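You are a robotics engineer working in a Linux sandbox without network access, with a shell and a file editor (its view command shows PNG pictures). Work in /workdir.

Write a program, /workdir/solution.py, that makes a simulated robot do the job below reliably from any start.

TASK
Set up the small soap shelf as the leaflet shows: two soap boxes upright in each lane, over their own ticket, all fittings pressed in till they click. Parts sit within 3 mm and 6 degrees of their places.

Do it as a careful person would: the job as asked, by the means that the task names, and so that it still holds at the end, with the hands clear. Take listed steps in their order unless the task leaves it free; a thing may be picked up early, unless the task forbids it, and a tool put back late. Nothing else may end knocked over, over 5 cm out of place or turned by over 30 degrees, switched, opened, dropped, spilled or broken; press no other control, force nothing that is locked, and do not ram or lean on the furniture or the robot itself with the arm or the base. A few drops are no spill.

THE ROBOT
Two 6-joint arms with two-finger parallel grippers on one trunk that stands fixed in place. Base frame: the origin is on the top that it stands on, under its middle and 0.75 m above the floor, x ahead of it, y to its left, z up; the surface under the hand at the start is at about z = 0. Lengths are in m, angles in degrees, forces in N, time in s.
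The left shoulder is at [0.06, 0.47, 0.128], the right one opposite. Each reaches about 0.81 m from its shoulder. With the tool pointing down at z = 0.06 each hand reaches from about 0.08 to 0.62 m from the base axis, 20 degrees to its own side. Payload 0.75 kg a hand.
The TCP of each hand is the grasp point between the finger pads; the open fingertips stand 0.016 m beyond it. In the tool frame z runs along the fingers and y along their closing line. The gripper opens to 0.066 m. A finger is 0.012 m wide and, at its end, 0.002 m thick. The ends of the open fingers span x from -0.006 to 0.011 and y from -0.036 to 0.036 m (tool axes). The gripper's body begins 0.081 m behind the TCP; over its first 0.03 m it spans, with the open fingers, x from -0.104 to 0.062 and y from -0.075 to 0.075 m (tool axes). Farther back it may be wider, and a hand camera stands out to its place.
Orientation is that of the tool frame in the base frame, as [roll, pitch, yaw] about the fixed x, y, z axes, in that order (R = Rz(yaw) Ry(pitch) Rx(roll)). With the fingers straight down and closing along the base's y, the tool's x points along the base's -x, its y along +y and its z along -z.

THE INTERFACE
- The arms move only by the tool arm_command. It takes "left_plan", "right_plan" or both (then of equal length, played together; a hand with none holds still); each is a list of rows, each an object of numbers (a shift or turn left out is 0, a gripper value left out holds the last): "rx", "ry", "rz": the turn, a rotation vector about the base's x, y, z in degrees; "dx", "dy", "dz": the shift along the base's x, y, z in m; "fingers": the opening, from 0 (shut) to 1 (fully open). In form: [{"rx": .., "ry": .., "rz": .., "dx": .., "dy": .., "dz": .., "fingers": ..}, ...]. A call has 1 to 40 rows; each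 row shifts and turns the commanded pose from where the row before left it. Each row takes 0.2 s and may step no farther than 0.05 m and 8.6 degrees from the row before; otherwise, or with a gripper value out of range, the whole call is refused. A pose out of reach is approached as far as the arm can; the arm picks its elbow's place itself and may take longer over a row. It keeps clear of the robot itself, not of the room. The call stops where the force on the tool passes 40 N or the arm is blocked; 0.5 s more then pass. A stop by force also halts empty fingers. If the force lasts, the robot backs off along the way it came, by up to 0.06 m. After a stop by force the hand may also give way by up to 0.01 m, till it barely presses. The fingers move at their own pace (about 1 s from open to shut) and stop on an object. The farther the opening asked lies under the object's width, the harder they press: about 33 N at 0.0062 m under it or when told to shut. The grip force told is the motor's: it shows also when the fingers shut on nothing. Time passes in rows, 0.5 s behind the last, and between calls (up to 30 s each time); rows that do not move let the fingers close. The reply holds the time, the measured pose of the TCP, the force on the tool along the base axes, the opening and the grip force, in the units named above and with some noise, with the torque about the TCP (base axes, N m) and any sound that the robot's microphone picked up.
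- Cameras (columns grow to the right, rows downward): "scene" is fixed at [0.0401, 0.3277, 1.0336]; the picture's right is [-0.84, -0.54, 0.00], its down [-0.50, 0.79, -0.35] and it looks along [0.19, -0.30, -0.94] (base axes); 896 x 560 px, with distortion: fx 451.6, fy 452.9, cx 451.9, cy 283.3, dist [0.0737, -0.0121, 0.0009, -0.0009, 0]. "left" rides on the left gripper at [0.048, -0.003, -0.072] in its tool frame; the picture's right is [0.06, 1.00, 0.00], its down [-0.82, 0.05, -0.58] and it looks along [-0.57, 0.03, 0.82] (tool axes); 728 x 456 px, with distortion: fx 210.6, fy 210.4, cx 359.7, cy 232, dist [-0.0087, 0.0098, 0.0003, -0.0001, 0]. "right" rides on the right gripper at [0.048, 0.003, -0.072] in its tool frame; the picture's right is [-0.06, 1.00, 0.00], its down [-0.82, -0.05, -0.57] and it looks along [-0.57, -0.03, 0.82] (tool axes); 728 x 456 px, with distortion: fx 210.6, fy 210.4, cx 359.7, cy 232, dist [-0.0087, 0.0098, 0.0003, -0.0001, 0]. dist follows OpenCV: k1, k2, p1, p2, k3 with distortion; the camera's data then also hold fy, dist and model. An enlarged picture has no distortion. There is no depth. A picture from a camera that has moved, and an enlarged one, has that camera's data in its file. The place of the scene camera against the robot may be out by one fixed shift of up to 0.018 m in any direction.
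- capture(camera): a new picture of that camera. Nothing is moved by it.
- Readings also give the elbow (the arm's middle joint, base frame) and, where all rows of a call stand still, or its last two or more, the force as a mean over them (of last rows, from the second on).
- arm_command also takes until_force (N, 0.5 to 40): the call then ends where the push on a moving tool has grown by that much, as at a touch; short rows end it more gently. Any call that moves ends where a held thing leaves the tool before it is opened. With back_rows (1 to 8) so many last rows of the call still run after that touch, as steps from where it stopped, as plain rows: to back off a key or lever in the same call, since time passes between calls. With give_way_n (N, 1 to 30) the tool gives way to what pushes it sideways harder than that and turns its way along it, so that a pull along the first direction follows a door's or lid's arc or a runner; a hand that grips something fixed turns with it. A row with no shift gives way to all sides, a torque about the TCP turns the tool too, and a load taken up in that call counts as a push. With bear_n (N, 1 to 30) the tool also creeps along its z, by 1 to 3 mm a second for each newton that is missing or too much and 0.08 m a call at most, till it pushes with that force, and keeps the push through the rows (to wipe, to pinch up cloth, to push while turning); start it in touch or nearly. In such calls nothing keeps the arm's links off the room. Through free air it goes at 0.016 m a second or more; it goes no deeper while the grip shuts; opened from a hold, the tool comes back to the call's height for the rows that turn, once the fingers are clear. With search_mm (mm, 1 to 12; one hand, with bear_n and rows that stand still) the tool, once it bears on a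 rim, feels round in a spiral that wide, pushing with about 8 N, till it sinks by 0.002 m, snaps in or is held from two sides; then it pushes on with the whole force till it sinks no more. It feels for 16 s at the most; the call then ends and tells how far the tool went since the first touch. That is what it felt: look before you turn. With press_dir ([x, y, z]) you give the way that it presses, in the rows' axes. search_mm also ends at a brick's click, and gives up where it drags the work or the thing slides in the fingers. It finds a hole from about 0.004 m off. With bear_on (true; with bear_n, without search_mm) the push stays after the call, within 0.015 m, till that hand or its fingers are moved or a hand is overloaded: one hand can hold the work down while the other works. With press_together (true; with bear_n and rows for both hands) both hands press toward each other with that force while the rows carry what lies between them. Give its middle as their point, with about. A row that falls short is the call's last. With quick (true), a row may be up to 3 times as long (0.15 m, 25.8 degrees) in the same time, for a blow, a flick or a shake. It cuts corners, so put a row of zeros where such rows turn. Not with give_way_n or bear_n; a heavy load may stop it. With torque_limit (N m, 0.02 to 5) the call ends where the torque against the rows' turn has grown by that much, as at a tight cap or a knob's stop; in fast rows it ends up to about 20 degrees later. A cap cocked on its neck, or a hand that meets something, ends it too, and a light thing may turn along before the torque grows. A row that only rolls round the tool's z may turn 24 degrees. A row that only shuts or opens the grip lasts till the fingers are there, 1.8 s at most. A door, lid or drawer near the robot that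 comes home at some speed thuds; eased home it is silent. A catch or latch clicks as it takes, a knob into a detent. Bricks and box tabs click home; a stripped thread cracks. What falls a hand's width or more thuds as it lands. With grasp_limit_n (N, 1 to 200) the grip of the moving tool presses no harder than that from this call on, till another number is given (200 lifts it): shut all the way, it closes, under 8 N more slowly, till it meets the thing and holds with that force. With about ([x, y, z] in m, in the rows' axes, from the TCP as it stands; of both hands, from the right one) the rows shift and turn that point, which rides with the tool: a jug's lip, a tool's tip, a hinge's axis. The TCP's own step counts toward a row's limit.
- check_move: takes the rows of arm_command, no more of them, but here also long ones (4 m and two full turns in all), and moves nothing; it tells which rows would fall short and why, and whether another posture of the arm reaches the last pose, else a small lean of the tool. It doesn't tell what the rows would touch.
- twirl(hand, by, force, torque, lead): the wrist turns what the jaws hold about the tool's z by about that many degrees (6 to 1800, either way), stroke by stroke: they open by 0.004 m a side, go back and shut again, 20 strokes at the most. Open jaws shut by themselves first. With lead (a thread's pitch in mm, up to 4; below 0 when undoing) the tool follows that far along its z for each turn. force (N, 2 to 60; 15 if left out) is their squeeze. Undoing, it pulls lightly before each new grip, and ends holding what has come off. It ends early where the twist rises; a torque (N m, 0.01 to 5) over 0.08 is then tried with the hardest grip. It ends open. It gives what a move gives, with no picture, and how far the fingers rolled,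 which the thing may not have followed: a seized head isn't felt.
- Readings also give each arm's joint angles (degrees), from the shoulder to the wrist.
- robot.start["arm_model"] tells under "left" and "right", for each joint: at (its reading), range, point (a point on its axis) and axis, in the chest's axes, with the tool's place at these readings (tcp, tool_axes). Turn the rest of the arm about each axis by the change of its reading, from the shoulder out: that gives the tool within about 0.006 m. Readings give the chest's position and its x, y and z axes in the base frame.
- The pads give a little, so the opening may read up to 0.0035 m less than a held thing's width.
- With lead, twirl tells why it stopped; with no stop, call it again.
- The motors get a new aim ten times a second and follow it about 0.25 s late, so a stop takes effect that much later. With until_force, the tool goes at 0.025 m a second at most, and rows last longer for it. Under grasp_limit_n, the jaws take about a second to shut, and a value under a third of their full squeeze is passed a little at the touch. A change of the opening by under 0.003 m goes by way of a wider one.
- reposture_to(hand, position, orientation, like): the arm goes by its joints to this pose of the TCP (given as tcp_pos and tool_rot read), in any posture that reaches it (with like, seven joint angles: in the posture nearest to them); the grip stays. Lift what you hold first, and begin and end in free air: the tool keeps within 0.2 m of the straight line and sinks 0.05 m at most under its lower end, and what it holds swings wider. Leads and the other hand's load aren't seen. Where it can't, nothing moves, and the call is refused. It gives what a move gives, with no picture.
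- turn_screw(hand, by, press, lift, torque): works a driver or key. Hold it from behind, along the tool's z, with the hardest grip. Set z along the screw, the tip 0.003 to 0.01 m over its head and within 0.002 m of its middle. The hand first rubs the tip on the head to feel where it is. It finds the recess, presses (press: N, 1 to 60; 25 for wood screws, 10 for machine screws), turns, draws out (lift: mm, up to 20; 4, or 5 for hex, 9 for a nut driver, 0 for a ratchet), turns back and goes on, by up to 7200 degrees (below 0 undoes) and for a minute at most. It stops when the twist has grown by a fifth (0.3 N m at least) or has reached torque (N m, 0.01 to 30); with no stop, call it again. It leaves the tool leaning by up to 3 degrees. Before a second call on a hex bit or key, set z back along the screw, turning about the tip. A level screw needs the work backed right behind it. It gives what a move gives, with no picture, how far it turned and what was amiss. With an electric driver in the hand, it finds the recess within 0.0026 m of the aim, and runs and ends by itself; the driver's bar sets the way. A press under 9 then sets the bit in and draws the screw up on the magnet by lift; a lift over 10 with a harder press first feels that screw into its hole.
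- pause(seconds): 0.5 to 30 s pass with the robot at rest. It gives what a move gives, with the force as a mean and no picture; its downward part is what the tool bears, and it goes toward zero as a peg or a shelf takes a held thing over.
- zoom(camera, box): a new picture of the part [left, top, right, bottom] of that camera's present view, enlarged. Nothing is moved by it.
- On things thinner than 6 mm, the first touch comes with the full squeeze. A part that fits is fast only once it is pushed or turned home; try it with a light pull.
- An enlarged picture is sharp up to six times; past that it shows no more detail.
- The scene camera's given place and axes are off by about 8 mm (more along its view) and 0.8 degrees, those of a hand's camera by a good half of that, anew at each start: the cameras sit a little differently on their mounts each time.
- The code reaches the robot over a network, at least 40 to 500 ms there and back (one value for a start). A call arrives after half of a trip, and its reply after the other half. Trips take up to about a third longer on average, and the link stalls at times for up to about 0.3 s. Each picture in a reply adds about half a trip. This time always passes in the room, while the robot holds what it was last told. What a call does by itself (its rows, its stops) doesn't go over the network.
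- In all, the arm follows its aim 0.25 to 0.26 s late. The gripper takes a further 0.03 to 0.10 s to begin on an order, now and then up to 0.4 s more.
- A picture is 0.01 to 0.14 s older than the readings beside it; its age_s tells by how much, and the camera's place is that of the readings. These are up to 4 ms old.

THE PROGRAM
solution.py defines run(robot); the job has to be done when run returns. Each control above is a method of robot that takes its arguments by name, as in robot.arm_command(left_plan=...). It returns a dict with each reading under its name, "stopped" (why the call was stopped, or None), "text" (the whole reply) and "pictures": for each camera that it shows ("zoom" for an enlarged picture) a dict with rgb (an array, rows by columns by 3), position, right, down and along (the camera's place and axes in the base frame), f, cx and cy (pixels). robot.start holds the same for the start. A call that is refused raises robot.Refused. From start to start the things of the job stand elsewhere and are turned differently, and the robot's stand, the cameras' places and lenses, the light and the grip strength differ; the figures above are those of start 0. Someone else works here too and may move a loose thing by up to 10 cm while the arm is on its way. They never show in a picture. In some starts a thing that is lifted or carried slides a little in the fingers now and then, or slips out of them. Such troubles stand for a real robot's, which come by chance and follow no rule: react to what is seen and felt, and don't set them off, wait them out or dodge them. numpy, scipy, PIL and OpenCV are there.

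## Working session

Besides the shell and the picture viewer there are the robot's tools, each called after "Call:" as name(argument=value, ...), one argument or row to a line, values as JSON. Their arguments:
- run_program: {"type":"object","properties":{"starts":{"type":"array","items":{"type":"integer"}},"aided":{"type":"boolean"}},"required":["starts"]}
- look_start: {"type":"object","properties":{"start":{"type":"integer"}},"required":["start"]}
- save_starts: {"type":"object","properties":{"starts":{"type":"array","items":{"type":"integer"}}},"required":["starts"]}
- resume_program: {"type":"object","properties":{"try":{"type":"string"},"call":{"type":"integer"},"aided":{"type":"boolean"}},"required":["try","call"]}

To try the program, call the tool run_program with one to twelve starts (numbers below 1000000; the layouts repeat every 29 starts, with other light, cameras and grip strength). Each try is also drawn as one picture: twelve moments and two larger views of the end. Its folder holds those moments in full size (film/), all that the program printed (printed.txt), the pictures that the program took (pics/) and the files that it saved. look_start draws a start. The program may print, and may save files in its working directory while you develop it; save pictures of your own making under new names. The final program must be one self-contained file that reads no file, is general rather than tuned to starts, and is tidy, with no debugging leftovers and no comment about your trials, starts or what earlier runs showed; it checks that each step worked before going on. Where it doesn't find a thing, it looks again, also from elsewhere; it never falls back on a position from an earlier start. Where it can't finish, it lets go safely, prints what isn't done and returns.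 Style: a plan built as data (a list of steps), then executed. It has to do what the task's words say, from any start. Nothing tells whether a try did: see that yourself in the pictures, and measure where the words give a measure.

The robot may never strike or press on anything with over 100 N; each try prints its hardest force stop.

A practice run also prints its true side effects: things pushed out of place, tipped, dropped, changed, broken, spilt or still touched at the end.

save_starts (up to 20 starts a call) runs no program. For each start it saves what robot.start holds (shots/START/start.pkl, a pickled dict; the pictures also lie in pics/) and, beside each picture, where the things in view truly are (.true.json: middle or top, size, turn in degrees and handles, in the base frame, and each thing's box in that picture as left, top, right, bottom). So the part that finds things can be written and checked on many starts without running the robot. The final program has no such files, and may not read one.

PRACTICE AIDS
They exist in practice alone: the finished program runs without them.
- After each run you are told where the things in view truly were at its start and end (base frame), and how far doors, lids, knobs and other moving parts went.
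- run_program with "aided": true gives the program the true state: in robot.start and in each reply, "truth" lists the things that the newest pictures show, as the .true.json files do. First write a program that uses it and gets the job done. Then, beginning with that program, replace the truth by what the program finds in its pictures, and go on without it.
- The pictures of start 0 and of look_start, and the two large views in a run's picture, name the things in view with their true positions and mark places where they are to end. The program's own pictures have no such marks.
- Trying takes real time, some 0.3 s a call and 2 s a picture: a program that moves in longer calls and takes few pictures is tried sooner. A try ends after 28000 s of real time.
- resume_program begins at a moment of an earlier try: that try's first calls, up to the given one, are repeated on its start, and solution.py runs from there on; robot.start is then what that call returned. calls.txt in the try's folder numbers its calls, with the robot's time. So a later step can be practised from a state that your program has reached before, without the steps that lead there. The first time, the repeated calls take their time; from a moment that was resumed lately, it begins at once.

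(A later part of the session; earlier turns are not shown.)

```bash
cd /workdir; cat src/i_job.py
```

```text
# ---------------------------------------------------------------- the work

# Postures from which each hand looks over its half of the table: waist, radius, tilt and roll.
SWEEP = [(75, 0.38, 5, 0), (42, 0.42, 15, 0), (20, 0.41, 18, 0), (0, 0.40, 20, 0), (14, 0.45, 0, -90),
         (5, 0.38, 5, -90), (8, 0.28, 0, -90), (15, 0.36, 10, 0), (45, 0.31, 0, 0), (88, 0.31, 0, 0),
         (90, 0.32, 0, 165), (55, 0.33, 0, 165), (15, 0.35, 0, 165)]


@dataclass
class Load:
    arm: Arm
    thing: Thing
    grip: Grip
    pose: np.ndarray        # of the part in the tool's frame
    stop_over: list         # the place on the table that it is bound for, if any, with what that is worth
    chances: int = 4        # how often it may still be offered to its place before it is gripped anew


class Job:
    def __init__(self, robot):
        self.arms = [Arm(robot, side) for side in ("left", "right")]
        for arm in self.arms:
            arm.gains = white_balance(robot.start["pictures"][arm.side]["rgb"])
        self.world = World()
        self.busy = self.arms[0]    # the arm that worked last
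        self.focus = None           # where to look after some trouble
        self.attempt = []           # the tool's pose that is being tried, if any
        self.load = None
        self.retreat = None         # in a tight place: the pose to go back to, and how wide to open
        self.done = []

    # getting about

    def travel(self, arm, tool, opening=None):
        """Rise, cross over and come down to a pose; the other arm makes room first."""
        for other in self.arms:
            if other is not arm:
                self.park(other)
        self.cross(arm, tool, opening)

    def cross(self, arm, tool, opening=None):
        load = self.load if self.load and self.load.arm is arm else None
        hand = (round(max(arm.opening, opening or 0)), *((load.thing, load.pose) if load else ()))
        up, down = (climb(self.world, arm, end, *hand) for end in (arm.tool, tool))
        if not (up and down):
            raise NoWay(f"no room for the {arm.side} arm above its work")
        arm.go(up[1:] + route(self.world, arm, up[-1], down[-1], *hand) + down[-2::-1], opening)

    def park(self, arm):
        if np.abs(arm.read - PARKED).max() > 8 * DEG:
            self.cross(arm, arm.forward(PARKED + arm.offsets))

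    # looking

    def sweep(self):
        views = []
        for arm in self.arms:
            self.park(arm)
        for arm in self.arms:
            for waist, radius, tilt, roll in SWEEP:
                facing = rot_z(arm.sign * waist * DEG)
                arm.go([arm.posture(pose(arm.shoulder * (1, 1, 0) + facing @ (radius, 0, 0.23),
                                         facing @ rot_y(-tilt * DEG) @ pointing_down(arm.sign * roll * DEG)))],
                       FULL_OPENING)
                views.append(arm.look())
            arm.go([PARKED])
        return views

    def survey(self):
        """Find the base, calibrate both arms by it, then measure all that stands on the table."""
        world, sightings = self.world, []
        for arm in self.arms:
            arm.go([PARKED])
        views = self.sweep()
        world.base = search_base(views)

        def sight(view):
            view.arm.locate(view)
            if (np.linalg.norm(view.pose[:3, 3] - world.base[:3, 3]) < 0.42
                    and len(outline_in(view, base_traces(SLOTS), world.base, ())[0]) > 300):
                known = sum(seen[0].arm is view.arm for seen in sightings)
                fit = locate_base(view, world.base, (36 if known < 4 else 20) * MM)
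                if fit.support > 0.7:
                    sightings.append(sighting(view, fit))
                    world.base = calibrate(self.arms, world.base, sightings)

        for view in sorted(views, key=lambda view: np.linalg.norm(view.pose[:3, 3] - world.base[:3, 3])):
            sight(view)
        for arm in self.arms:
            arm.looked = [view.read + arm.offsets for view, *_ in sightings if view.arm is arm]
            for view in self.look_at(arm, world.base[:3, 3], 6):
                views.append(view)
                sight(view)
            if sum(view.arm is arm for view, *_ in sightings) < 4:
                raise Trouble(f"the {arm.side} hand does not see the base well enough")
        for view in views:
            view.arm.locate(view)
        world.measure_room(views)
        world.things = list(find_things(views, world.fixed, []))
        world.measure_clutter(views)
        self.focus = world.base[:3, 3]

    def take_in(self, views):
        """Forget the loose things that these pictures show to be gone, and add the new ones."""
        world = self.world

        def borne_out(thing, unseen):
            others = [other for other in world.things if other is not thing]
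            return agreement(nearest_views(views, thing.middle), thing, others, unseen)

        world.things = [thing for thing in world.things if thing.fitted or borne_out(thing, 1.0) > 0.6]
        world.carve(views)
        for new in find_changes(views, world.fixed, world.things):
            alike = [thing for thing in world.things if thing.kind is new.kind]
            world.add(new)
            if len(alike) >= new.kind.count:
                world.things.remove(min((thing for thing in alike + [new] if not thing.fitted),
                                        key=lambda thing: borne_out(thing, 0.7)))
        DEV.world(self, views)

    def look_at(self, arm, point, count):
        """Take pictures of a point from some sides that the hand has not seen it from."""
        for q in vantages(self.world, arm, point * (1, 1, 0), count, arm.looked[-12:]):
            arm.looked.append(q)
            try:
                self.travel(arm, arm.forward(q), FULL_OPENING)
            except NoWay:
                continue
            yield arm.look()

    def look_around(self, point):
        """Take in what stands round a point, and look farther while a part is missing."""
        views = []
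        for arms, count in (([self.busy], 4), (self.arms, 5), ([], 0)):
            for arm in arms:
                views += self.look_at(arm, point, count)
            if not arms:
                views += self.sweep()
            self.take_in(views)
            if not wanting(self.world.things):
                return

    def refit(self, view, thing):
        """Fit a thing that rests on something, near where it is thought to be."""
        traces, hiders = thing.kind.traces, self.world.near(thing.middle, thing)
        rise, tilt = (0.6, 0.7) if thing.upright else (2, 3)
        fits = []
        for turn in (0,) if thing.kind.two_faced or not thing.upright else (0, np.pi):
            guess = thing.pose @ flat(0, 0, turn)
            for reach, swing, step in ((21, 12, 3), (6, 3, 1.5)):
                guess = slide_to_edges([view], traces, guess, hiders, reach * MM, swing * DEG, step * MM)
            prior = spread(np.array((8, 8, rise)) * MM, np.array((tilt, tilt, 8)) * DEG, guess[:3, :3])
            fits.append(fit_edges([view], traces, guess, prior, hiders))
        return max(fits, key=lambda fit: fit.support * (fit.count > 20))

    def measure_load(self, view):
        """See how the part sits between the fingers: as it was gripped, unless it clearly has slid."""
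        load = self.load
        hiders = self.world.near(view.tool[:3, 3], load.thing, 0.3)

        def fit_from(held, slide, turn):
            prior = spread(np.array((slide, 0.7, slide)) * MM, np.array((1.5, turn, 1.5)) * DEG, held[:3, :3],
                           apply(inverse(held), TIPS))
            return fit_edges([view], load.thing.kind.traces, view.tool @ held, prior, hiders)

        def merit(fit):
            return fit.count * (1.7 - 0.7 / max(fit.support, 0.01))

        fit, down = fit_from(load.pose, 0.9, 2), unit(view.tool[2, :3] * (-1, 0, -1)) * MM
        for turns, needed in (((0, -8, 8), min(0.8, fit.support + 0.3)), ((-17, 17, -27, 27, -38, 38), 0.94)):
            if fit.support < 0.7:
                slid = max((fit_from(pose(TIPS + down * far, rot_y(turn * DEG)) @ pose(-TIPS) @ load.pose, 2, 4)
                            for far, turn in itertools.product((0, 4.5, 9, -5), turns)), key=merit)
                if merit(slid) > merit(fit) + 0.25 * slid.count and slid.support > needed:
                    fit = slid
        DEV.held(view, load, fit)
        load.pose = inverse(view.tool) @ fit.pose
        load.thing.pose = fit.pose

    def measure_base(self, view):
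        """The base's pose as this picture has it, by the empty slots and the fittings."""
        base = self.world.base
        empty = [step.place[:2] + step.slot for step in PLAN if step.slot and step not in self.done]
        near = self.world.near(base[:3, 3], reach=0.25)
        traces = [outline_in(view, base_traces(empty), base, near)]
        for thing in near:
            if thing.fitted and thing.kind not in BOXES.values():
                point, out, colours = outline_in(view, thing.kind.traces, thing.pose,
                                                 [other for other in near if other is not thing])
                on_base = inverse(base) @ thing.pose
                traces.append((apply(on_base, point), out @ on_base[:3, :3].T, colours))
        prior = spread(0.8 * MM, 0.3 * DEG, about=apply(inverse(base), view.pose[:3, 3]))
        fit = fit_edges([view], lambda eye: traces, base, prior, reaches=(2, 1.2, 0.8))
        DEV.base(view, self, traces, fit)
        return fit.pose if fit.support > 0.45 and fit.count > 30 else base

    # handling

    def follow(self, arm, tool, within, under=0.0):
        """Move carefully to a pose near things, or a little under it, and make sure that nothing was in the way."""
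        for _ in range(4):
            arm.go(arm.line(tool), pace=0.015)
            DEV.moved(arm, tool)
            miss = apply(arm.tool, TIPS) - apply(tool, TIPS)
            if np.linalg.norm(miss[:2]) < within and abs(miss[2] + under / 2) < within + 0.8 * MM + under / 2:
                return
            if miss[2] > 3.5 * MM and arm.force[2] > 7:
                raise Trouble("the hand has met something on its way down")
        if np.linalg.norm(miss) > 5 * MM:
            raise Trouble("something is in the way of the hand")

    def pick(self, move):
        arm, thing, grip = move.arm, move.thing, move.hold.grip
        self.busy, self.focus = arm, thing.middle
        self.travel(arm, move.take[0], FULL_OPENING)
        view = arm.look()
        fit = self.refit(view, thing)
        DEV.seen(view, self, thing, fit)
        shift, turn = apart(thing.pose, fit.pose)
        change, thing.pose = fit.pose @ inverse(thing.pose), fit.pose
        if fit.support < 0.55 or shift > 12 * MM or turn > 12 * DEG:
            if fit.support < 0.7:
                self.world.things.remove(thing)
            raise Trouble(f"the {thing.kind.name} is not where it was")
        hover, tool = change @ move.take[0], change @ move.take[-1]
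        self.attempt = [tool]
        arm.go(arm.line(hover), move.opening, pace=0.02)
        self.retreat, up = (hover, move.opening), unit((move.take[1] - move.take[2])[:3, 3])
        for height, within in ((24, 3), (9, 2.5), (0, 1.8)):
            self.follow(arm, shifted(tool, up * height * MM), within * MM)
        arm.set_fingers(0)
        DEV.gripped(arm, grip)
        if not grip.least < arm.opening < grip.width + 1.5 + (move.opening - grip.opening) * 0.6:
            raise Trouble(f"the fingers did not close on the {thing.kind.name}")
        held = inverse(arm.tool) @ tool @ inverse(move.hold.tool)
        held[1, 3] -= apply(held, np.array(grip.tips) * MM)[1]
        self.load = Load(arm, thing, grip, held, [] if move.step else [(move.way[-1], -2)])
        if arm.opening > grip.width + 1:
            self.load.chances = 0
            raise Trouble(f"the {thing.kind.name} sits askew between the fingers")
        self.back_off(arm)
        self.attempt = []

    def back_off(self, arm):
        """Leave a tight place the way that the hand came in."""
        if self.retreat:
            (tool, _), self.retreat = self.retreat, None
            first = shifted(arm.tool, (tool[:3, 3] - arm.tool[:3, 3]) * (0, 0, 0.45))
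            arm.go(arm.line(first, tool), pace=0.012)

    def put(self, way, step):
        """Set the load down along a way: on the shelf, or without a step on the table."""
        load = self.load
        arm, thing = load.arm, load.thing
        load.chances -= 1
        self.travel(arm, way[0] @ inverse(load.pose))
        view, planned = arm.look(), load.pose
        self.measure_load(view)
        shift, turn = apart(planned @ pose(thing.kind.shape.middle), load.pose @ pose(thing.kind.shape.middle))
        if shift > 5 * MM or turn > 5 * DEG:
            load.chances *= turn < 12 * DEG
            raise Trouble(f"the {thing.kind.name} has slid in the fingers")
        change = self.measure_base(view) @ inverse(self.world.base) if step else np.eye(4)
        tools = [change @ stop @ inverse(load.pose) for stop in way]
        opening = step.opening(load.grip) if step else load.grip.opening
        self.retreat, self.attempt = (tools[0], opening), tools[-1:]
        for tool in tools[1:-1]:
            self.follow(arm, tool, (1.3 if step else 3) * MM, 1.4 * MM)
        if step and step.slot:
            self.press(arm, tools[-1])
        else:
            self.lower(arm, tools[-1], (5 if step else 12) * MM)
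        arm.release(opening)
        DEV.moved(arm, tools[-1], 'released')
        self.load, self.retreat, thing.pose, self.focus = None, None, way[-1], way[-1][:3, 3]
        hold = Hold(load.grip, inverse(load.pose))
        up = thing.pose[:3, 2] if step else np.array([0, 0, 1.0])
        entry = within_reach(arm, shifted(thing.pose, up * rise(thing.kind, thing.pose, hold)), hold.tool)
        arm.go(arm.line(shifted(arm.tool, (way[1] - way[-1])[:3, 3]), entry @ hold.tool), pace=0.012)
        if step:
            thing.pose = self.world.base @ step.seat
            if step.pull:
                self.draw_up(arm, tools[-1][:3, :3], [change @ thing.pose @ stop for stop in step.pull])
            self.confirm(arm, thing, step)
        self.attempt = []
        if max(rest[2, :3] @ thing.pose[2, :3] for rest in thing.kind.shape.rests) < math.cos(5 * DEG):
            self.world.things.remove(thing)
            raise Trouble(f"the {thing.kind.name} had to be set down on an edge")

    def draw_up(self, arm, axes, stops):
        """Pull a box with the lower finger of the open hand, while the other passes over it."""
        arm.set_fingers(FULL_OPENING)
        self.retreat = (arm.tool, FULL_OPENING)
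        tip = TIPS - (0, np.sign(axes[2, 1]) * FULL_OPENING / 2 * MM, 0)
        try:
            for stop in stops:
                self.follow(arm, pose(stop[:3, 3] - axes @ tip, axes), 1.3 * MM)
        except Trouble as trouble:
            print(f"While drawing a box up: {trouble}.")
            arm.relax()
        self.back_off(arm)

    def lower(self, arm, tool, within):
        """Bring a part down until it stands."""
        arm.go(arm.line(raised(tool, -MM)), pace=0.008, touching=True)
        DEV.moved(arm, tool)
        for _ in range(3):
            height = arm.tool[2, 3]
            arm.push(2.2)
            DEV.moved(arm, tool)
            if height - MM < arm.tool[2, 3] < tool[2, 3] + 2.5 * MM:
                break
        if apart(arm.tool, tool)[0] > within:
            raise Trouble(f"the {self.load.thing.kind.name} does not come down as it should")
        arm.relax(1.0)
        DEV.moved(arm, tool)

    def press(self, arm, tool):
        """Push a fitting home until it clicks."""
        name, arm.clicks = self.load.thing.kind.name, []
        enough = 17 if self.load.thing.kind in TICKETS.values() else 9      # a ticket is a tight fit
        sideways = min(55 / self.load.grip.tips[2], 3)          # more would turn it in the fingers
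        wiggles = [0.7 * sideways, sideways]
        arm.go(arm.line(tool), pace=0.008, touching=True)
        DEV.moved(arm, tool)
        for _ in range(9):
            miss = apply(arm.tool, TIPS) - apply(tool, TIPS)
            if arm.clicked or arm.force[2] > 25:
                break
            if np.linalg.norm(miss[:2]) > 5.5 * MM or miss[2] < -7 * MM:
                raise Trouble(f"the {name} gives way instead of going in")
            stuck = miss[2] > 4.5 * MM and arm.force[2] > enough
            if stuck and wiggles and miss[2] < 8.5 * MM:
                arm.wiggle(wiggles.pop(0))
                DEV.log("    wiggle")
            elif miss[2] > 5 * MM and (arm.force[2] > enough + 5 or np.linalg.norm(miss[:2]) > 3 * MM):
                raise Trouble(f"the {name} has met the rim of its slot")
            else:
                arm.push(4.5)
            DEV.moved(arm, tool)
        if not arm.clicked:
            raise Trouble(f"the {name} does not click")
        arm.relax(2.5)
        DEV.moved(arm, tool)

    def confirm(self, arm, thing, step):
        """A fitting must not have popped out again; a box must be seen to stand in its place."""
        if step.slot and not arm.clicked:
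            raise Trouble(f"the {thing.kind.name} has popped out again")
        if not step.slot:
            arm.set_fingers(FULL_OPENING)
            view, others = arm.look(), self.world.near(thing.middle, thing)
            seen = max(agreement([view], Thing(thing.kind, thing.pose @ flat(0, back * MM)), others)
                       for back in (0, 4, 8))
            DEV.check(view, self, thing, seen)
            if seen < 0.55:
                raise Trouble(f"the {thing.kind.name} does not stand in its place")
        thing.fitted = True
        self.done.append(step)

    def get_clear(self):
        """Stop pushing, notice a lost load, and leave any tight place."""
        arm = self.busy
        arm.relax()
        if self.load and arm.opening < self.load.grip.least:
            self.world.things.remove(self.load.thing)
            self.load, self.focus = None, apply(arm.tool, TIPS)
        if not self.load:
            arm.set_fingers(self.retreat[1] if self.retreat else FULL_OPENING)
        self.back_off(arm)

    def recover(self):
        self.get_clear()
        if not self.load:
            self.look_around(self.focus)

    def advance(self, step):
        """Make one move towards a step."""
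        load = self.load
        if load:
            goes_on = load.thing.kind is step.kind and not load.stop_over and load.chances > 0
            self.put(*ways_on(self.world, load, step if goes_on else None))
        else:
            self.focus = min((thing.middle for thing in self.world.loose if thing.kind is step.kind),
                             key=lambda middle: np.linalg.norm(middle - self.focus), default=self.focus)
            move = step is PLAN[0] and early_move(self.world, self.arms)
            move = move or next_move(self.world, self.arms, step)
            DEV.move(self, step, move)
            self.pick(move)
            self.put(move.way, move.step)

    def carry_out(self, step):
        troubles, shaken = 0, False
        for _ in range(20):
            try:
                if shaken:
                    self.recover()
                shaken = False
                self.advance(step)
            except Trouble as trouble:
                print(f"At {step}: {trouble}.")
                DEV.trouble(self, trouble)
                self.world.mishaps += self.attempt
                self.attempt, troubles, shaken = [], troubles + 1, True
            if step in self.done:
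                return
            if troubles > 9:
                break
        raise Trouble(f"{step} could not be placed")

    def inspect(self):
        """Look the shelf over; a step whose part is not seen in its place is not done."""
        views = list(self.look_at(self.busy, self.world.base[:3, 3], 3))
        for step in PLAN:
            *others, part = sorted(self.world.things, key=lambda thing: -np.linalg.norm(
                (self.world.base @ step.seat - thing.pose)[:3, 3]))
            DEV.log('  inspect', step, round(agreement(views, part, others, 1.0), 2))
            if agreement(views, part, others, 1.0) < (0.2 if step.slot else 0.35):
                self.done.remove(step)

    def let_go(self):
        """Set down what is still held, and bring both hands clear."""
        for _ in range(3):
            try:
                self.get_clear()
                if self.load:
                    self.put(*ways_on(self.world, self.load, None))
                for arm in self.arms:
                    self.park(arm)
                return
            except Trouble as trouble:
                print(f"While letting go: {trouble}.")


def run(robot):
    job = Job(robot)
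    try:
        job.survey()
        for step in PLAN:
            job.carry_out(step)
        job.inspect()
    except (Trouble, robot.Refused) as trouble:
        print(f"Giving up: {trouble}.")
    job.let_go()
    for step in PLAN:
        if step not in job.done:
            print(f"Not done: {step}.")
    print(f"{len(job.done)} of {len(PLAN)} parts are in place.")
```

```bash
cd /workdir; cat src/b_parts.py; cat src/h_plan.py
```

```text
# ---------------------------------------------------------------- the kit (mm)
# Each part has its origin under its middle and its front toward -y; so has the base.

@dataclass(frozen=True)
class Grip:
    axis: int               # of the part, along which the fingers close
    tips: tuple             # where the middle between the fingertips goes
    width: float            # of the part there
    opening: float          # of the fingers on the way in
    cost: float = 0.0
    along: tuple = (0, 0, -1)       # how the fingers point, give or take a tilt

    @property
    def least(self):
        """The opening under which shut fingers are empty."""
        return self.width - min(4, 0.8 * self.width)


@dataclass(frozen=True, eq=False)
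class Kind:
    name: str
    colour: str
    count: int
    shape: Shape
    grips: list
    two_faced: bool         # whether it is the same after half a turn

    def traces(self, eye):
        return [(*self.shape.outline(eye), self.colour)]

    @property
    def height(self):
        return self.shape.corners[:, 2].max() / MM

    def rests(self):
        """The ways in which it can lie that look different."""
        found = []
        for rest in self.shape.rests:
            up = rest[2, :3]
            twins = [up * (-1, -1, 1)] * self.two_faced + [-up] * (len(self.shape.corners) == 8)
            if not any(np.allclose(twin, other[2, :3], atol=0.01) for twin in twins for other in found):
                found.append(rest)
        return found


@dataclass(eq=False)
class Thing:
    kind: Kind
    pose: np.ndarray
    fitted: bool = False    # whether it is in its place on the shelf

    @property
    def body(self):
        return self.kind.shape, self.pose

    @property
    def middle(self):
        return apply(self.pose, self.kind.shape.middle)

    @property
    def upright(self):
        return self.pose[2, 2] > 0.99


ROUND = 0.6
LANES = {"lavender": -84, "olive": 0, "orange": 84}
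DIVIDER = Kind(
    "divider", "white", 4,
    Shape([block(both(7), both(58), (0, 7), ROUND),
           prism([(-58, 6), (58, 6)] + arc((48, 36), 10, 0, 90, 4) + arc((-48, 36), 10, 90, 180, 4),
                 both(1.5), 0, ROUND)]),
    [Grip(0, (0, y, 18), 3, 22, abs(y) / 30) for y in (0, -15, 15, -30, 30)], True)
FENCE = Kind(
    "front fence", "blue", 3,
    Shape([block(both(26), both(7), (0, 7), ROUND), block(both(34), both(1.5), (7, 27), ROUND)]),
    [Grip(1, (x, 0, 11), 3, 22, abs(x) / 15) for x in (0, -12, 12)], True)
STOP = Kind(
    "back stop", "red", 3,
    Shape([block(both(22), both(14), (0, 7), ROUND), block(both(22), (-14, -11), (6, 56), ROUND),
           prism([(-12, 6), (14, 6), (14, 40), (-12, 53)], both(2), 0, ROUND)]),
    [Grip(0, (0, 7.5, 29), 4, 20), Grip(0, (0, 9, 37), 4, 20, 0.5), Grip(1, (0, 0, 26), 28, 46, 1.5),
     Grip(1, (-14, -12.5, 40), 3, 22, 1.5), Grip(1, (14, -12.5, 40), 3, 22, 1.5)], False)
FLAG = Kind(
    "flag", "yellow", 1,
    Shape([block(both(10), both(10), (0, 18), ROUND), block(both(3.9), both(3), (17, 64), ROUND),
           prism(arc((0, 82.5), 21.6, 0, 340, 18), both(1.5), 1)]),
    [Grip(1, (0, 0, 24), 6, 22), Grip(1, (0, 0, 36), 6, 24, 2.5), Grip(1, (0, 0, 50), 6, 24, 4),
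     Grip(0, (0, 0, 10), 20, 38, 3)], True)
BOXES = {colour: Kind(
    colour + " box", colour, 2, Shape([block(both(37.8), both(14.8), (0, 51.9), ROUND)]),
    [*(Grip(1, (x, 0, z), 30, 46, abs(x) / 12 + (z - 30) / 20) for x in (0, -12, 12) for z in (30, 38)),
     *(Grip(1, (x, 0, 40), 30, 38, 4 + abs(x) / 14) for x in (0, -28, 28)),
     Grip(1, (0, 0, 22), 30, 46, 0, (0, 0, 1)),
     *(Grip(2, (0, 0, 26), 52, 66, 0, (0, y, 0)) for y in (-1, 1))], True) for colour in LANES}
TICKETS = {colour: Kind(
    colour + " ticket", colour, 1,
    Shape([prism([(-8, 0), (8, 0), (8, 31), (3, 31), (-8, 9)], both(27), 0, ROUND)]),
    [Grip(0, (0, 1, 12), 54, 66), *(Grip(1, (x, 0, 5), 16, 32, 2) for x in (0, -15, 15))], False) for colour in LANES}
KINDS = [*BOXES.values(), DIVIDER, FLAG, STOP, FENCE, *TICKETS.values()]

FLOOR, SEAT, DECK, CHAMFER = 13, 14, 21, 2.5
PLATE = Shape([block(both(152), both(82), (FLOOR, DECK))], spacing=4 * MM)
BASE = Shape([block(both(156), both(86), (0, FLOOR)), *PLATE.solids], spacing=4 * MM)


# ---------------------------------------------------------------- the plan, as the leaflet shows it

@dataclass(frozen=True, eq=False)
class Step:
    kind: Kind
    place: tuple            # of the part in the base's frame
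    slot: tuple             # width and length of the slot that it clicks into, if any
    way: list               # poses that lead it there, in the frame of that place
    release: float = None   # by how much the fingers open, if not as wide as they came
    pull: list = ()         # where a fingertip goes after that, to draw the part up from behind

    @property
    def seat(self):
        return pose(np.array(self.place) * MM)

    def opening(self, grip):
        return grip.width + self.release if self.release else grip.opening

    def __str__(self):
        return f"the {self.kind.name} at {self.place[0]}, {self.place[1]} mm on the base"


def way(*stops):
    return [pose(np.array((0, back, up)) * MM) for back, up in stops]


# There is no room for a finger between two boxes: the rear one goes in leaning back on its heel,
# a little behind its place, and is then drawn forward.
ON_HEEL = pose((0, 17.5 * MM, 0), rot_x(-12 * DEG)) @ pose((0, -15 * MM, 0))
FROM_ABOVE = way((0, 52), (-0.4, 20), (-0.4, 11), (-0.4, 0))
FROM_BEHIND = way((10, 66), (9, 22), (-0.3, 11), (0, 0))
INTO_LANE = way((4.5, 60), (4.5, 44), (4.5, 30), (4, 15), (-0.2, 8), (-0.5, 0))
LEANING = [ON_HEEL @ stop for stop in way((0, 62), (0, 46), (0, 28), (0, 10), (0, 0))]
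FORWARD = way((32, 58), (30, 43), (20, 42.5), (15.3, 42.5), (21, 45))

PLAN = [
    *(Step(DIVIDER, (u, 14, SEAT), (15, 117), FROM_ABOVE) for u in (-126, -42, 42, 126)),
    *(Step(FENCE, (u, -36, SEAT), (53, 15), FROM_ABOVE) for u in LANES.values()),
    *(Step(BOXES[colour], (u, -18, DECK), None, INTO_LANE, 8) for colour, u in LANES.items()),
    *(Step(BOXES[colour], (u, 13.5, DECK), None, LEANING, 4, FORWARD) for colour, u in LANES.items()),
    *(Step(STOP, (u, 44.4, SEAT), (45, 29), FROM_BEHIND, 10) for u in LANES.values()),
    *(Step(TICKETS[colour], (u, -64.7, SEAT), (55, 16.2), FROM_ABOVE) for colour, u in LANES.items()),
    Step(FLAG, (134, -65, SEAT), (21, 21), FROM_ABOVE, 10),
]
SLOTS = [step.place[:2] + step.slot for step in PLAN if step.slot]


# ---------------------------------------------------------------- how the base looks

def slot_outline(slot, eye):
    """The border of what an eye sees of a slot's light floor."""
    middle, half, eye = np.array(slot[:2]), np.array(slot[2:]) / 2, eye / MM
    sides = {}
    for axis, sign in itertools.product((0, 1), (-1, 1)):
        edges = [(middle[axis] + sign * (half[axis] + more), z)
                 for more, z in ((0, FLOOR), (0, DECK - CHAMFER), (CHAMFER, DECK))]
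        shade = [eye[axis] + (at - eye[axis]) * (eye[2] - FLOOR) / (eye[2] - z) for at, z in edges]
        inner = int(np.argmin(np.array(shade) * sign))
        sides[axis, sign] = (*edges[inner], shade[inner])
    spans = [(sides[axis, -1][2], sides[axis, 1][2]) for axis in (0, 1)]
    if min(high - low for low, high in spans) < 4:
        return np.zeros((0, 3)), np.zeros((0, 3))
    points, outs = [], []
    for (axis, sign), (at, z, _) in sides.items():
        low, high = spans[1 - axis]
        run = np.linspace(low + 2, high - 2, int((high - low) / 3.5) + 1)
        point = np.full((len(run), 3), float(z))
        point[:, axis] = at
        point[:, 1 - axis] = eye[1 - axis] + (run - eye[1 - axis]) * (eye[2] - z) / (eye[2] - FLOOR)
        out = unit(np.cross(np.eye(3)[1 - axis], eye - point))
        points.append(point * MM)
        outs.append(out * np.sign(out[:, axis:axis + 1] * sign))
    return np.vstack(points), np.vstack(outs)


def base_traces(slots):
    """The outlines of the base's dark plate and of these empty slots."""
    def traces(eye):
        point, out = PLATE.outline(eye)
        return [(point, -out, "bright")] + [(*slot_outline(slot, eye), "bright") for slot in slots]
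    return traces
# ---------------------------------------------------------------- choosing how to move a part

CARRY = 0.12                # height of the fingertips, and of what they hold, on the way
TILTS = np.r_[-90:-20:10, -20:20:5, 20:91:10]
ASIDE = np.array([(0, 0)] + [spot for far in (8, 16, 28, 42) for spot in arc((0, 0), far, 0, 315, 8)]) * MM


@dataclass(frozen=True, eq=False)
class Hold:
    grip: Grip
    tool: np.ndarray        # the tool's pose in the part's frame
    cost: float = 0.0
    leeway: float = 0.0     # how much of the margins it may use up


@dataclass
class Move:
    arm: Arm
    thing: Thing
    hold: Hold
    take: list              # the tool's poses from above the part down to it
    opening: float          # of the fingers on that way
    way: list               # the part's poses from above its goal down to it
    step: Step = None       # what it completes; none for a stop on the table


@functools.lru_cache(None)
def holds(kind):
    """All the ways to hold a part with nothing but the pads touching it."""
    found = []
    for grip, sign, tilt in itertools.product(kind.grips, (1, -1), TILTS):
        closing = np.eye(3)[grip.axis] * sign
        axes = np.c_[np.cross(closing, grip.along), closing, grip.along] @ rot_y(tilt * DEG)
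        tool = pose(np.array(grip.tips) * MM - axes @ TIPS, axes)
        shut, opened = (gap((gripper(opening), tool), (kind.shape, np.eye(4)), 5 * MM)
                        for opening in (grip.width + 4, grip.width + 10))
        if shut > 0.9 * MM:
            eye = apply(tool, CAMERA)
            too_near = np.mean(np.linalg.norm(kind.shape.outline(eye)[0] - eye, axis=1) < NEAREST)
            found.append(Hold(grip, tool, grip.cost + 2 * (1 - opened / (5 * MM)) ** 2 + 6 * too_near ** 2))
    return found


def suits(hold, rest):
    """Whether a hold comes from above, and clear of the table, when the part lies like this."""
    tool = rest @ hold.tool
    return tool[2, 2] < -0.55 and apply(tool, gripper(hold.grip.opening).corners)[:, 2].min() > 2 * MM


@functools.lru_cache(None)
def stages(kind):
    """The ways to lie from which a part can be stood up: each with the number of moves that this
    takes, and the holds for the first of them."""
    found, left = [(kind.shape.rests[0], 0, [])], kind.shape.rests[1:]
    for moves in (1, 2):
        useful = [hold for hold in holds(kind) if any(suits(hold, rest) for rest, *_ in found)]
        for rest in left:
            if onward := [hold for hold in useful if suits(hold, rest)]:
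                found.append((rest, moves, onward))
        left = [rest for rest in left if not any(rest is stage[0] for stage in found)]
    return found


def way_down(kind, placed):
    """The poses of a part on its way down to the table."""
    top = np.ptp(apply(placed, kind.shape.corners)[:, 2])
    return [raised(placed, height) for height in (max(top - 8 * MM, 40 * MM), 20 * MM, 8 * MM, 0)]


def rise(kind, placed, hold):
    """How far the fingers must rise from a hold to be well above the part."""
    top = apply(placed, kind.shape.corners)[:, 2].max()
    return max(top + 18 * MM - apply(placed @ hold.tool, TIPS)[2], 45 * MM)


def rising(kind, placed, hold, up=(0, 0, 1)):
    return [shifted(placed, np.multiply(up, far)) for far in (rise(kind, placed, hold) / up[2], 20 * MM, 0)]


def strain(arm, tool, fine=True):
    """How awkward a pose is for an arm; infinite out of reach. A stretched arm is poor at fine work."""
    slant = math.degrees(math.acos(min(-tool[2, 2], 1)))
    if slant > 62:
        return np.inf
    q = arm.backward(tool)
    spare = arm.spare(q) / DEG
    if spare < 1.5:
        return np.inf
    return ((slant / 32) ** 2 + max(1 - spare / 14, 0) ** 2 * 2 + (q[5] / np.pi) ** 2 * 0.3
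            + fine * (max(62 - q[2] / DEG, 0) / 14) ** 2)


def within_reach(arm, placed, tool):
    """A part's pose, leant towards the shoulder if the arm that holds it needs that."""
    across = np.cross((0, 0, 1), unit((arm.shoulder - placed[:3, 3]) * (1, 1, 0)))
    for lean in (0, 4, 8, 12):
        leant = pose(placed[:3, 3], cv2.Rodrigues(across * lean * DEG)[0] @ placed[:3, :3])
        if arm.backward(leant @ tool)[2] > LOWEST[2] + 12 * DEG:
            break
    return leant


def squeeze(world, arm, tools, opening, ignore, leeway):
    """How cramped some poses are; infinite where one of them touches."""
    least = 8 * MM
    for tool in tools:
        least = min(least, world.arm_clearance(arm, arm.backward(tool), opening, ignore))
        if least < -leeway:
            return np.inf
    return (1 - least / (8 * MM)) ** 2 * 2


def climb(world, arm, tool, opening, thing=None, held=None):
    """Postures from a pose up to carrying height, as steep as reach and room allow; none if it is shut in."""
    lowest = apply(tool, TIPS)[2] if held is None else apply(tool @ held, thing.kind.shape.corners)[:, 2].min()
    path, height = [arm.backward(tool)], max(CARRY - lowest, 0)
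    needed = min(world.arm_clearance(arm, path[0], opening, thing, held), 0) - 0.1 * MM
    count = int(np.ceil(height / (25 * MM)))
    for _ in range(count):
        for aside in ASIDE:
            higher = shifted(tool, (*aside, height / count))
            q = arm.backward(higher)
            if arm.spare(q) > DEG and world.arm_clearance(arm, q, opening, thing, held) > needed:
                break
        else:
            return None
        path, tool = path + [q], higher
    return path


class Option:
    """A hold at one end of a move. Whether it has room is worked out only when asked."""

    def __init__(self, world, arm, thing, hold, way, opening, extra=0.0):
        self.world, self.arm, self.thing, self.hold = world, arm, thing, hold
        self.way, self.opening = way, opening
        tool = way[-1] @ hold.tool
        self.strain = strain(arm, tool)
        if self.strain < np.inf:
            self.way = [within_reach(arm, way[0], hold.tool), *way[1:]]
            self.strain = max(self.strain, *(strain(arm, stop @ hold.tool, False) for stop in self.way[:2]))
            self.strain += hold.cost / 2 + extra + 1.5 * sum(
                np.less(apart(tool, mishap), (25 * MM, 14 * DEG)).all() for mishap in world.mishaps)

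    def cost(self):
        tools = [stop @ self.hold.tool for stop in self.way[::-1]]
        cost = self.strain + squeeze(self.world, self.arm, tools, self.opening, self.thing, self.hold.leeway)
        free = cost < np.inf and climb(self.world, self.arm, tools[-1], self.opening, self.thing,
                                       inverse(self.hold.tool))
        return cost if free else np.inf


def take_options(world, arms, thing, placed):
    """Ways to take a part; where they are poor, also with the fingers leaning, which tip it a little."""
    options, top = [], apply(placed, thing.kind.shape.corners)[:, 2].max()
    for leans in ((0,), (-8, 8), (-16, 16)):
        for arm, hold, lean in itertools.product(arms, holds(thing.kind), leans):
            grip = hold.grip
            tips, axis = np.array(grip.tips) * MM, np.cross(placed[2, :3], np.eye(3)[grip.axis])
            tipped = placed @ pose(tips) @ from_twist(np.r_[0, 0, 0, axis * lean * DEG]) @ pose(-tips)
            opening = grip.opening + 2 * round((top - apply(placed, tips)[2]) / MM * abs(lean) * DEG)
            up = unit((0, 0, 1) - placed[:3, grip.axis] * placed[2, grip.axis])
            if (tipped @ hold.tool)[2, 2] < -0.4 and up[2] > 0.6 and opening <= FULL_OPENING:
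                options.append(Option(world, arm, thing, hold, rising(thing.kind, tipped, hold, up), opening,
                                      abs(lean) / 6))
        options = [option for option in options if option.strain < np.inf]
        if cheapest([[option] for option in options], 2.5)[1]:
            break
    return options


def seat_options(world, arms, thing, step, choice):
    turns = [np.eye(4)] + [flat(0, 0, np.pi)] * thing.kind.two_faced
    options = (Option(world, arm, thing, hold, [world.base @ step.seat @ stop @ turn for stop in step.way],
                      step.opening(hold.grip))
               for arm in arms for hold in choice for turn in turns)
    return [option for option in options if option.strain < np.inf]


def pairs(takes, puts):
    """The moves that use one arm and one hold at both ends."""
    by_hold = {}
    for put in puts:
        by_hold.setdefault((put.arm, put.hold), []).append(put)
    return [(take, put) for take in takes for put in by_hold.get((take.arm, take.hold), ())]


def cheapest(chains, limit=np.inf):
    """The chain of options that costs least, with its cost."""
    best = (limit, None)
    for bound, chain in sorted(((sum(o.strain for o in chain), chain) for chain in chains),
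                               key=lambda item: item[0]):
        if bound >= best[0]:
            break
        for option in chain:
            bound += option.cost - option.strain
            if bound >= best[0]:
                break
        else:
            best = (bound, chain)
    return best


def free_places(world, thing):
    """Where on the table a thing could stand, each with how crowded it is there."""
    spots = np.array(list(itertools.product(np.arange(0.14, 0.6, 0.04), np.arange(-0.38, 0.4, 0.04), [0])))
    room = np.full(len(spots), 0.09)
    for shape, placed in world.fixed + [other.body for other in world.things if other is not thing]:
        room = np.minimum(room, shape.distance(apply(inverse(placed), spots + (0, 0, CELL))))
    return [(flat(x, y, yaw * DEG), (0.09 - free) * 20)
            for (x, y, _), free in zip(spots, room) if free > 0.03 for yaw in range(0, 360, 30)]


def best_of(options, count, limit):
    chosen = []
    for option in sorted(options, key=lambda option: option.strain):
        if len(chosen) < count and option.strain < limit and option.cost < limit:
            chosen.append(option)
    return chosen


def stop_over(world, later, thing, takes, rest, onward, limit, keep_off):
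    """The cheapest move to the table after which one of the onward holds can take the part later on."""
    ranked = []
    for spot, crowding in free_places(world, thing) if takes and onward else ():
        if keep_off is None or np.linalg.norm(spot[:3, 3] - keep_off) > 0.17:
            placed = spot @ rest
            first = min(take.cost + strain(take.arm, placed @ take.hold.tool) for take in takes)
            if first < limit:
                second = min(cost + strain(arm, placed @ hold.tool) for arm, hold, cost in onward)
                ranked.append((crowding + first + second, crowding, placed))
    best = (limit, None)
    for rank, (bound, crowding, placed) in enumerate(sorted(ranked, key=lambda item: item[0])[:600]):
        if bound >= best[0] - 0.3 or (best[1] and rank > 60):
            break
        if world.clearance((thing.kind.shape, raised(placed, MM)), thing, table=False) < 12 * MM:
            continue
        down = way_down(thing.kind, placed)
        first, chain = cheapest(pairs(takes, [
            Option(world, take.arm, thing, take.hold, down, take.hold.grip.opening, crowding)
            for take in takes]), best[0])
        if chain:
            second, goes_on = cheapest(
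                ([Option(later, arm, thing, hold, rising(thing.kind, placed, hold), hold.grip.opening, cost)]
                 for arm, hold, cost in onward), best[0] - first)
            if goes_on:
                best = (first + second, as_move(*chain))
    return best


def relay(world, later, arms, thing, step, limit, keep_off=None):
    """The cheapest move to a stop on the table from which a part can later go to its place.

    A fallen part that cannot be stood up at once is turned part of the way."""
    takes, best = take_options(world, arms, thing, thing.pose), (limit, None)
    for rest, moves, choice in stages(thing.kind)[:1 if thing.upright else None]:
        if moves:
            onward = [(arm, hold, 5 * moves) for arm in arms for hold in choice]
        else:
            onward = [(arm, put.hold, put.cost) for arm in arms for put in best_of(
                seat_options(later, [arm], thing, step, holds(thing.kind)), 5, limit)]
        fitting = best_of([take for take in takes if suits(take.hold, rest)], 14, limit)
        best = min(best, stop_over(world, later, thing, fitting, rest, onward, best[0], keep_off),
                   key=lambda found: found[0])
    return best


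def as_move(take, put, step=None):
    return Move(take.arm, take.thing, take.hold, [stop @ take.hold.tool for stop in take.way],
                take.opening, put.way, step)


def easiest_take(world, arms, thing):
    return cheapest([option] for option in take_options(world, arms, thing, thing.pose))[0]


def fetching(world, arms, thing, limit, keep_off=None):
    """A move that brings a part to where it is easy to take when its turn comes."""
    step, later = world.at_turn_of(thing.kind)
    return relay(world, later, arms, thing, step, limit, keep_off)[1]


def early_move(world, arms):
    """A move for a part that the shelf would hem in before its turn, if there is one."""
    for thing in world.loose:
        then = easiest_take(world.at_turn_of(thing.kind)[1], arms, thing)
        if then > 4 and then > easiest_take(world, arms, thing) + 2:
            move = fetching(world, arms, thing, 20)
            if move:
                return move


def next_move(world, arms, step):
    """The best move towards a step: straight to its place, to a stop on the table, or making room."""
    parts = [thing for thing in world.loose if thing.kind is step.kind]
    parts = [thing for thing in parts if gap(thing.body, (BASE, world.base)) < 3 * MM
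             or thing.middle[2] > 0.055 or not thing.upright] or parts
    cost, chain = cheapest([pair for thing in parts if thing.upright for pair in pairs(
        take_options(world, arms, thing, thing.pose), seat_options(world, arms, thing, step, holds(step.kind)))])
    move = chain and as_move(*chain, step)
    for thing in parts:
        if cost > 4:
            longer, first = relay(world, world, arms, thing, step, min(cost - 2, 20))
            if first:
                cost, move = longer + 2, first
    for thing in parts:
        for other in sorted(world.loose, key=lambda other: np.linalg.norm(other.middle - thing.middle))[1:5]:
            if not move and easiest_take(
                    world.having([t for t in world.things if t is not other]), arms, thing) < np.inf:
                move = fetching(world, arms, other, 20, thing.middle)
    if not move:
        raise Trouble(f"no {step.kind.name} can be brought to its place")
    return move


def tipped_for(hold, kind, rest, angle):
    """A way to lie, tipped up on an edge so that the fingers point more steeply down."""
    axis = unit(np.cross((rest @ hold.tool)[:3, 2], (0, 0, -1)))
    placed = from_twist(np.r_[0, 0, 0, axis * angle]) @ rest
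    return raised(placed, -apply(placed, kind.shape.corners)[:, 2].min())


def ways_on(world, load, step):
    """The way for a part that is in the hand already: to a step's place, or else to the table.

    If it sits so crookedly that it cannot be laid flat, it is set down on an edge."""
    arm, thing, kind = load.arm, load.thing, load.thing.kind
    hold = Hold(load.grip, inverse(load.pose), leeway=1.5 * MM)
    if step:
        _, chain = cheapest([option] for option in seat_options(world, [arm], thing, step, [hold]))
        if chain:
            return chain[0].way, step
    for angle in np.arange(0, 70, 10) * DEG:
        rests = [(tipped_for(hold, kind, rest, angle), moves) for rest, moves, _ in stages(kind)]
        places = [(spot @ rest, crowding + 5 * moves) for rest, moves in rests if suits(hold, rest)
                  for spot, crowding in free_places(world, thing)]
        _, chain = cheapest(
            [Option(world, arm, thing, hold, way_down(kind, placed), load.grip.opening, cost)]
            for placed, cost in places + load.stop_over
            if world.clearance((kind.shape, raised(placed, MM)), thing, table=False) > 12 * MM)
        if chain:
            return chain[0].way, None
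    raise Trouble(f"there is no room to set the {kind.name} down")


def route(world, arm, start, goal, opening, thing=None, held=None):
    """Postures that lead from one to another clear of everything, as directly as can be."""
    def room(path):
        least = 0.02
        for a, b in zip(path, path[1:]):
            for q in np.linspace(a, b, int(np.abs((b - a) * (2, 2, 2, 1, 1, 0.5)).max() / (6 * DEG)) + 2)[1:-1]:
                least = min(least, world.arm_clearance(arm, q, opening, thing, held))
        return least

    def drawn_in(q):
        return np.r_[q[0], PARKED[1:5], q[5]]

    middle = (start + goal) / 2
    paths = [[start, goal], [start, arm.backward(raised(arm.forward(middle), 0.04)), goal],
             [start, middle - (12 * DEG, 0, 0, 0, 0, 0), goal],
             [start, drawn_in(middle), goal], [start, drawn_in(start), drawn_in(goal), goal]]
    rooms = []
    for path in paths:
        rooms.append(room(path) if min(map(arm.spare, path[1:-1]), default=1) > 0 else -1)
        if rooms[-1] > 8 * MM:
            break
    if max(rooms) < min(world.arm_clearance(arm, start, opening, thing, held), 0) - 4 * MM:
        raise NoWay(f"no free way for the {arm.side} arm")
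    return paths[int(np.argmax(rooms))][1:]


def vantages(world, arm, target, count, besides=()):
    """Some postures, unlike each other and those besides, from which the camera sees a point."""
    found = []
    for yaw, tilt, lean, side, far in itertools.product(
            range(0, 360, 24), (-30, -15, 0, 20), (-15, 0, 15), (-0.6, 0, 0.6), (0.24, 0.3)):
        axes = pointing_down(yaw * DEG, tilt * DEG, lean * DEG)
        tool = pose(target - axes @ apply(arm.mount, unit(np.array([side, -0.55, 1])) * far), axes)
        if tool[2, 3] > CARRY + 0.03 and arm.spare(q := arm.backward(tool)) > 5 * DEG:
            found.append(q)
    chosen = []
    while found and len(chosen) < count:
        others = np.array([*besides, *chosen] or [PARKED])
        unlike = np.linalg.norm((np.array(found)[:, None] - others) * (2, 2, 2, 2, 2, 0.6), axis=2).min(1)
        q = found.pop(int(unlike.argmax()))
        if world.arm_clearance(arm, q, FULL_OPENING) > 15 * MM:
            chosen.append(q)
    return sorted(chosen, key=lambda q: q[5])
```

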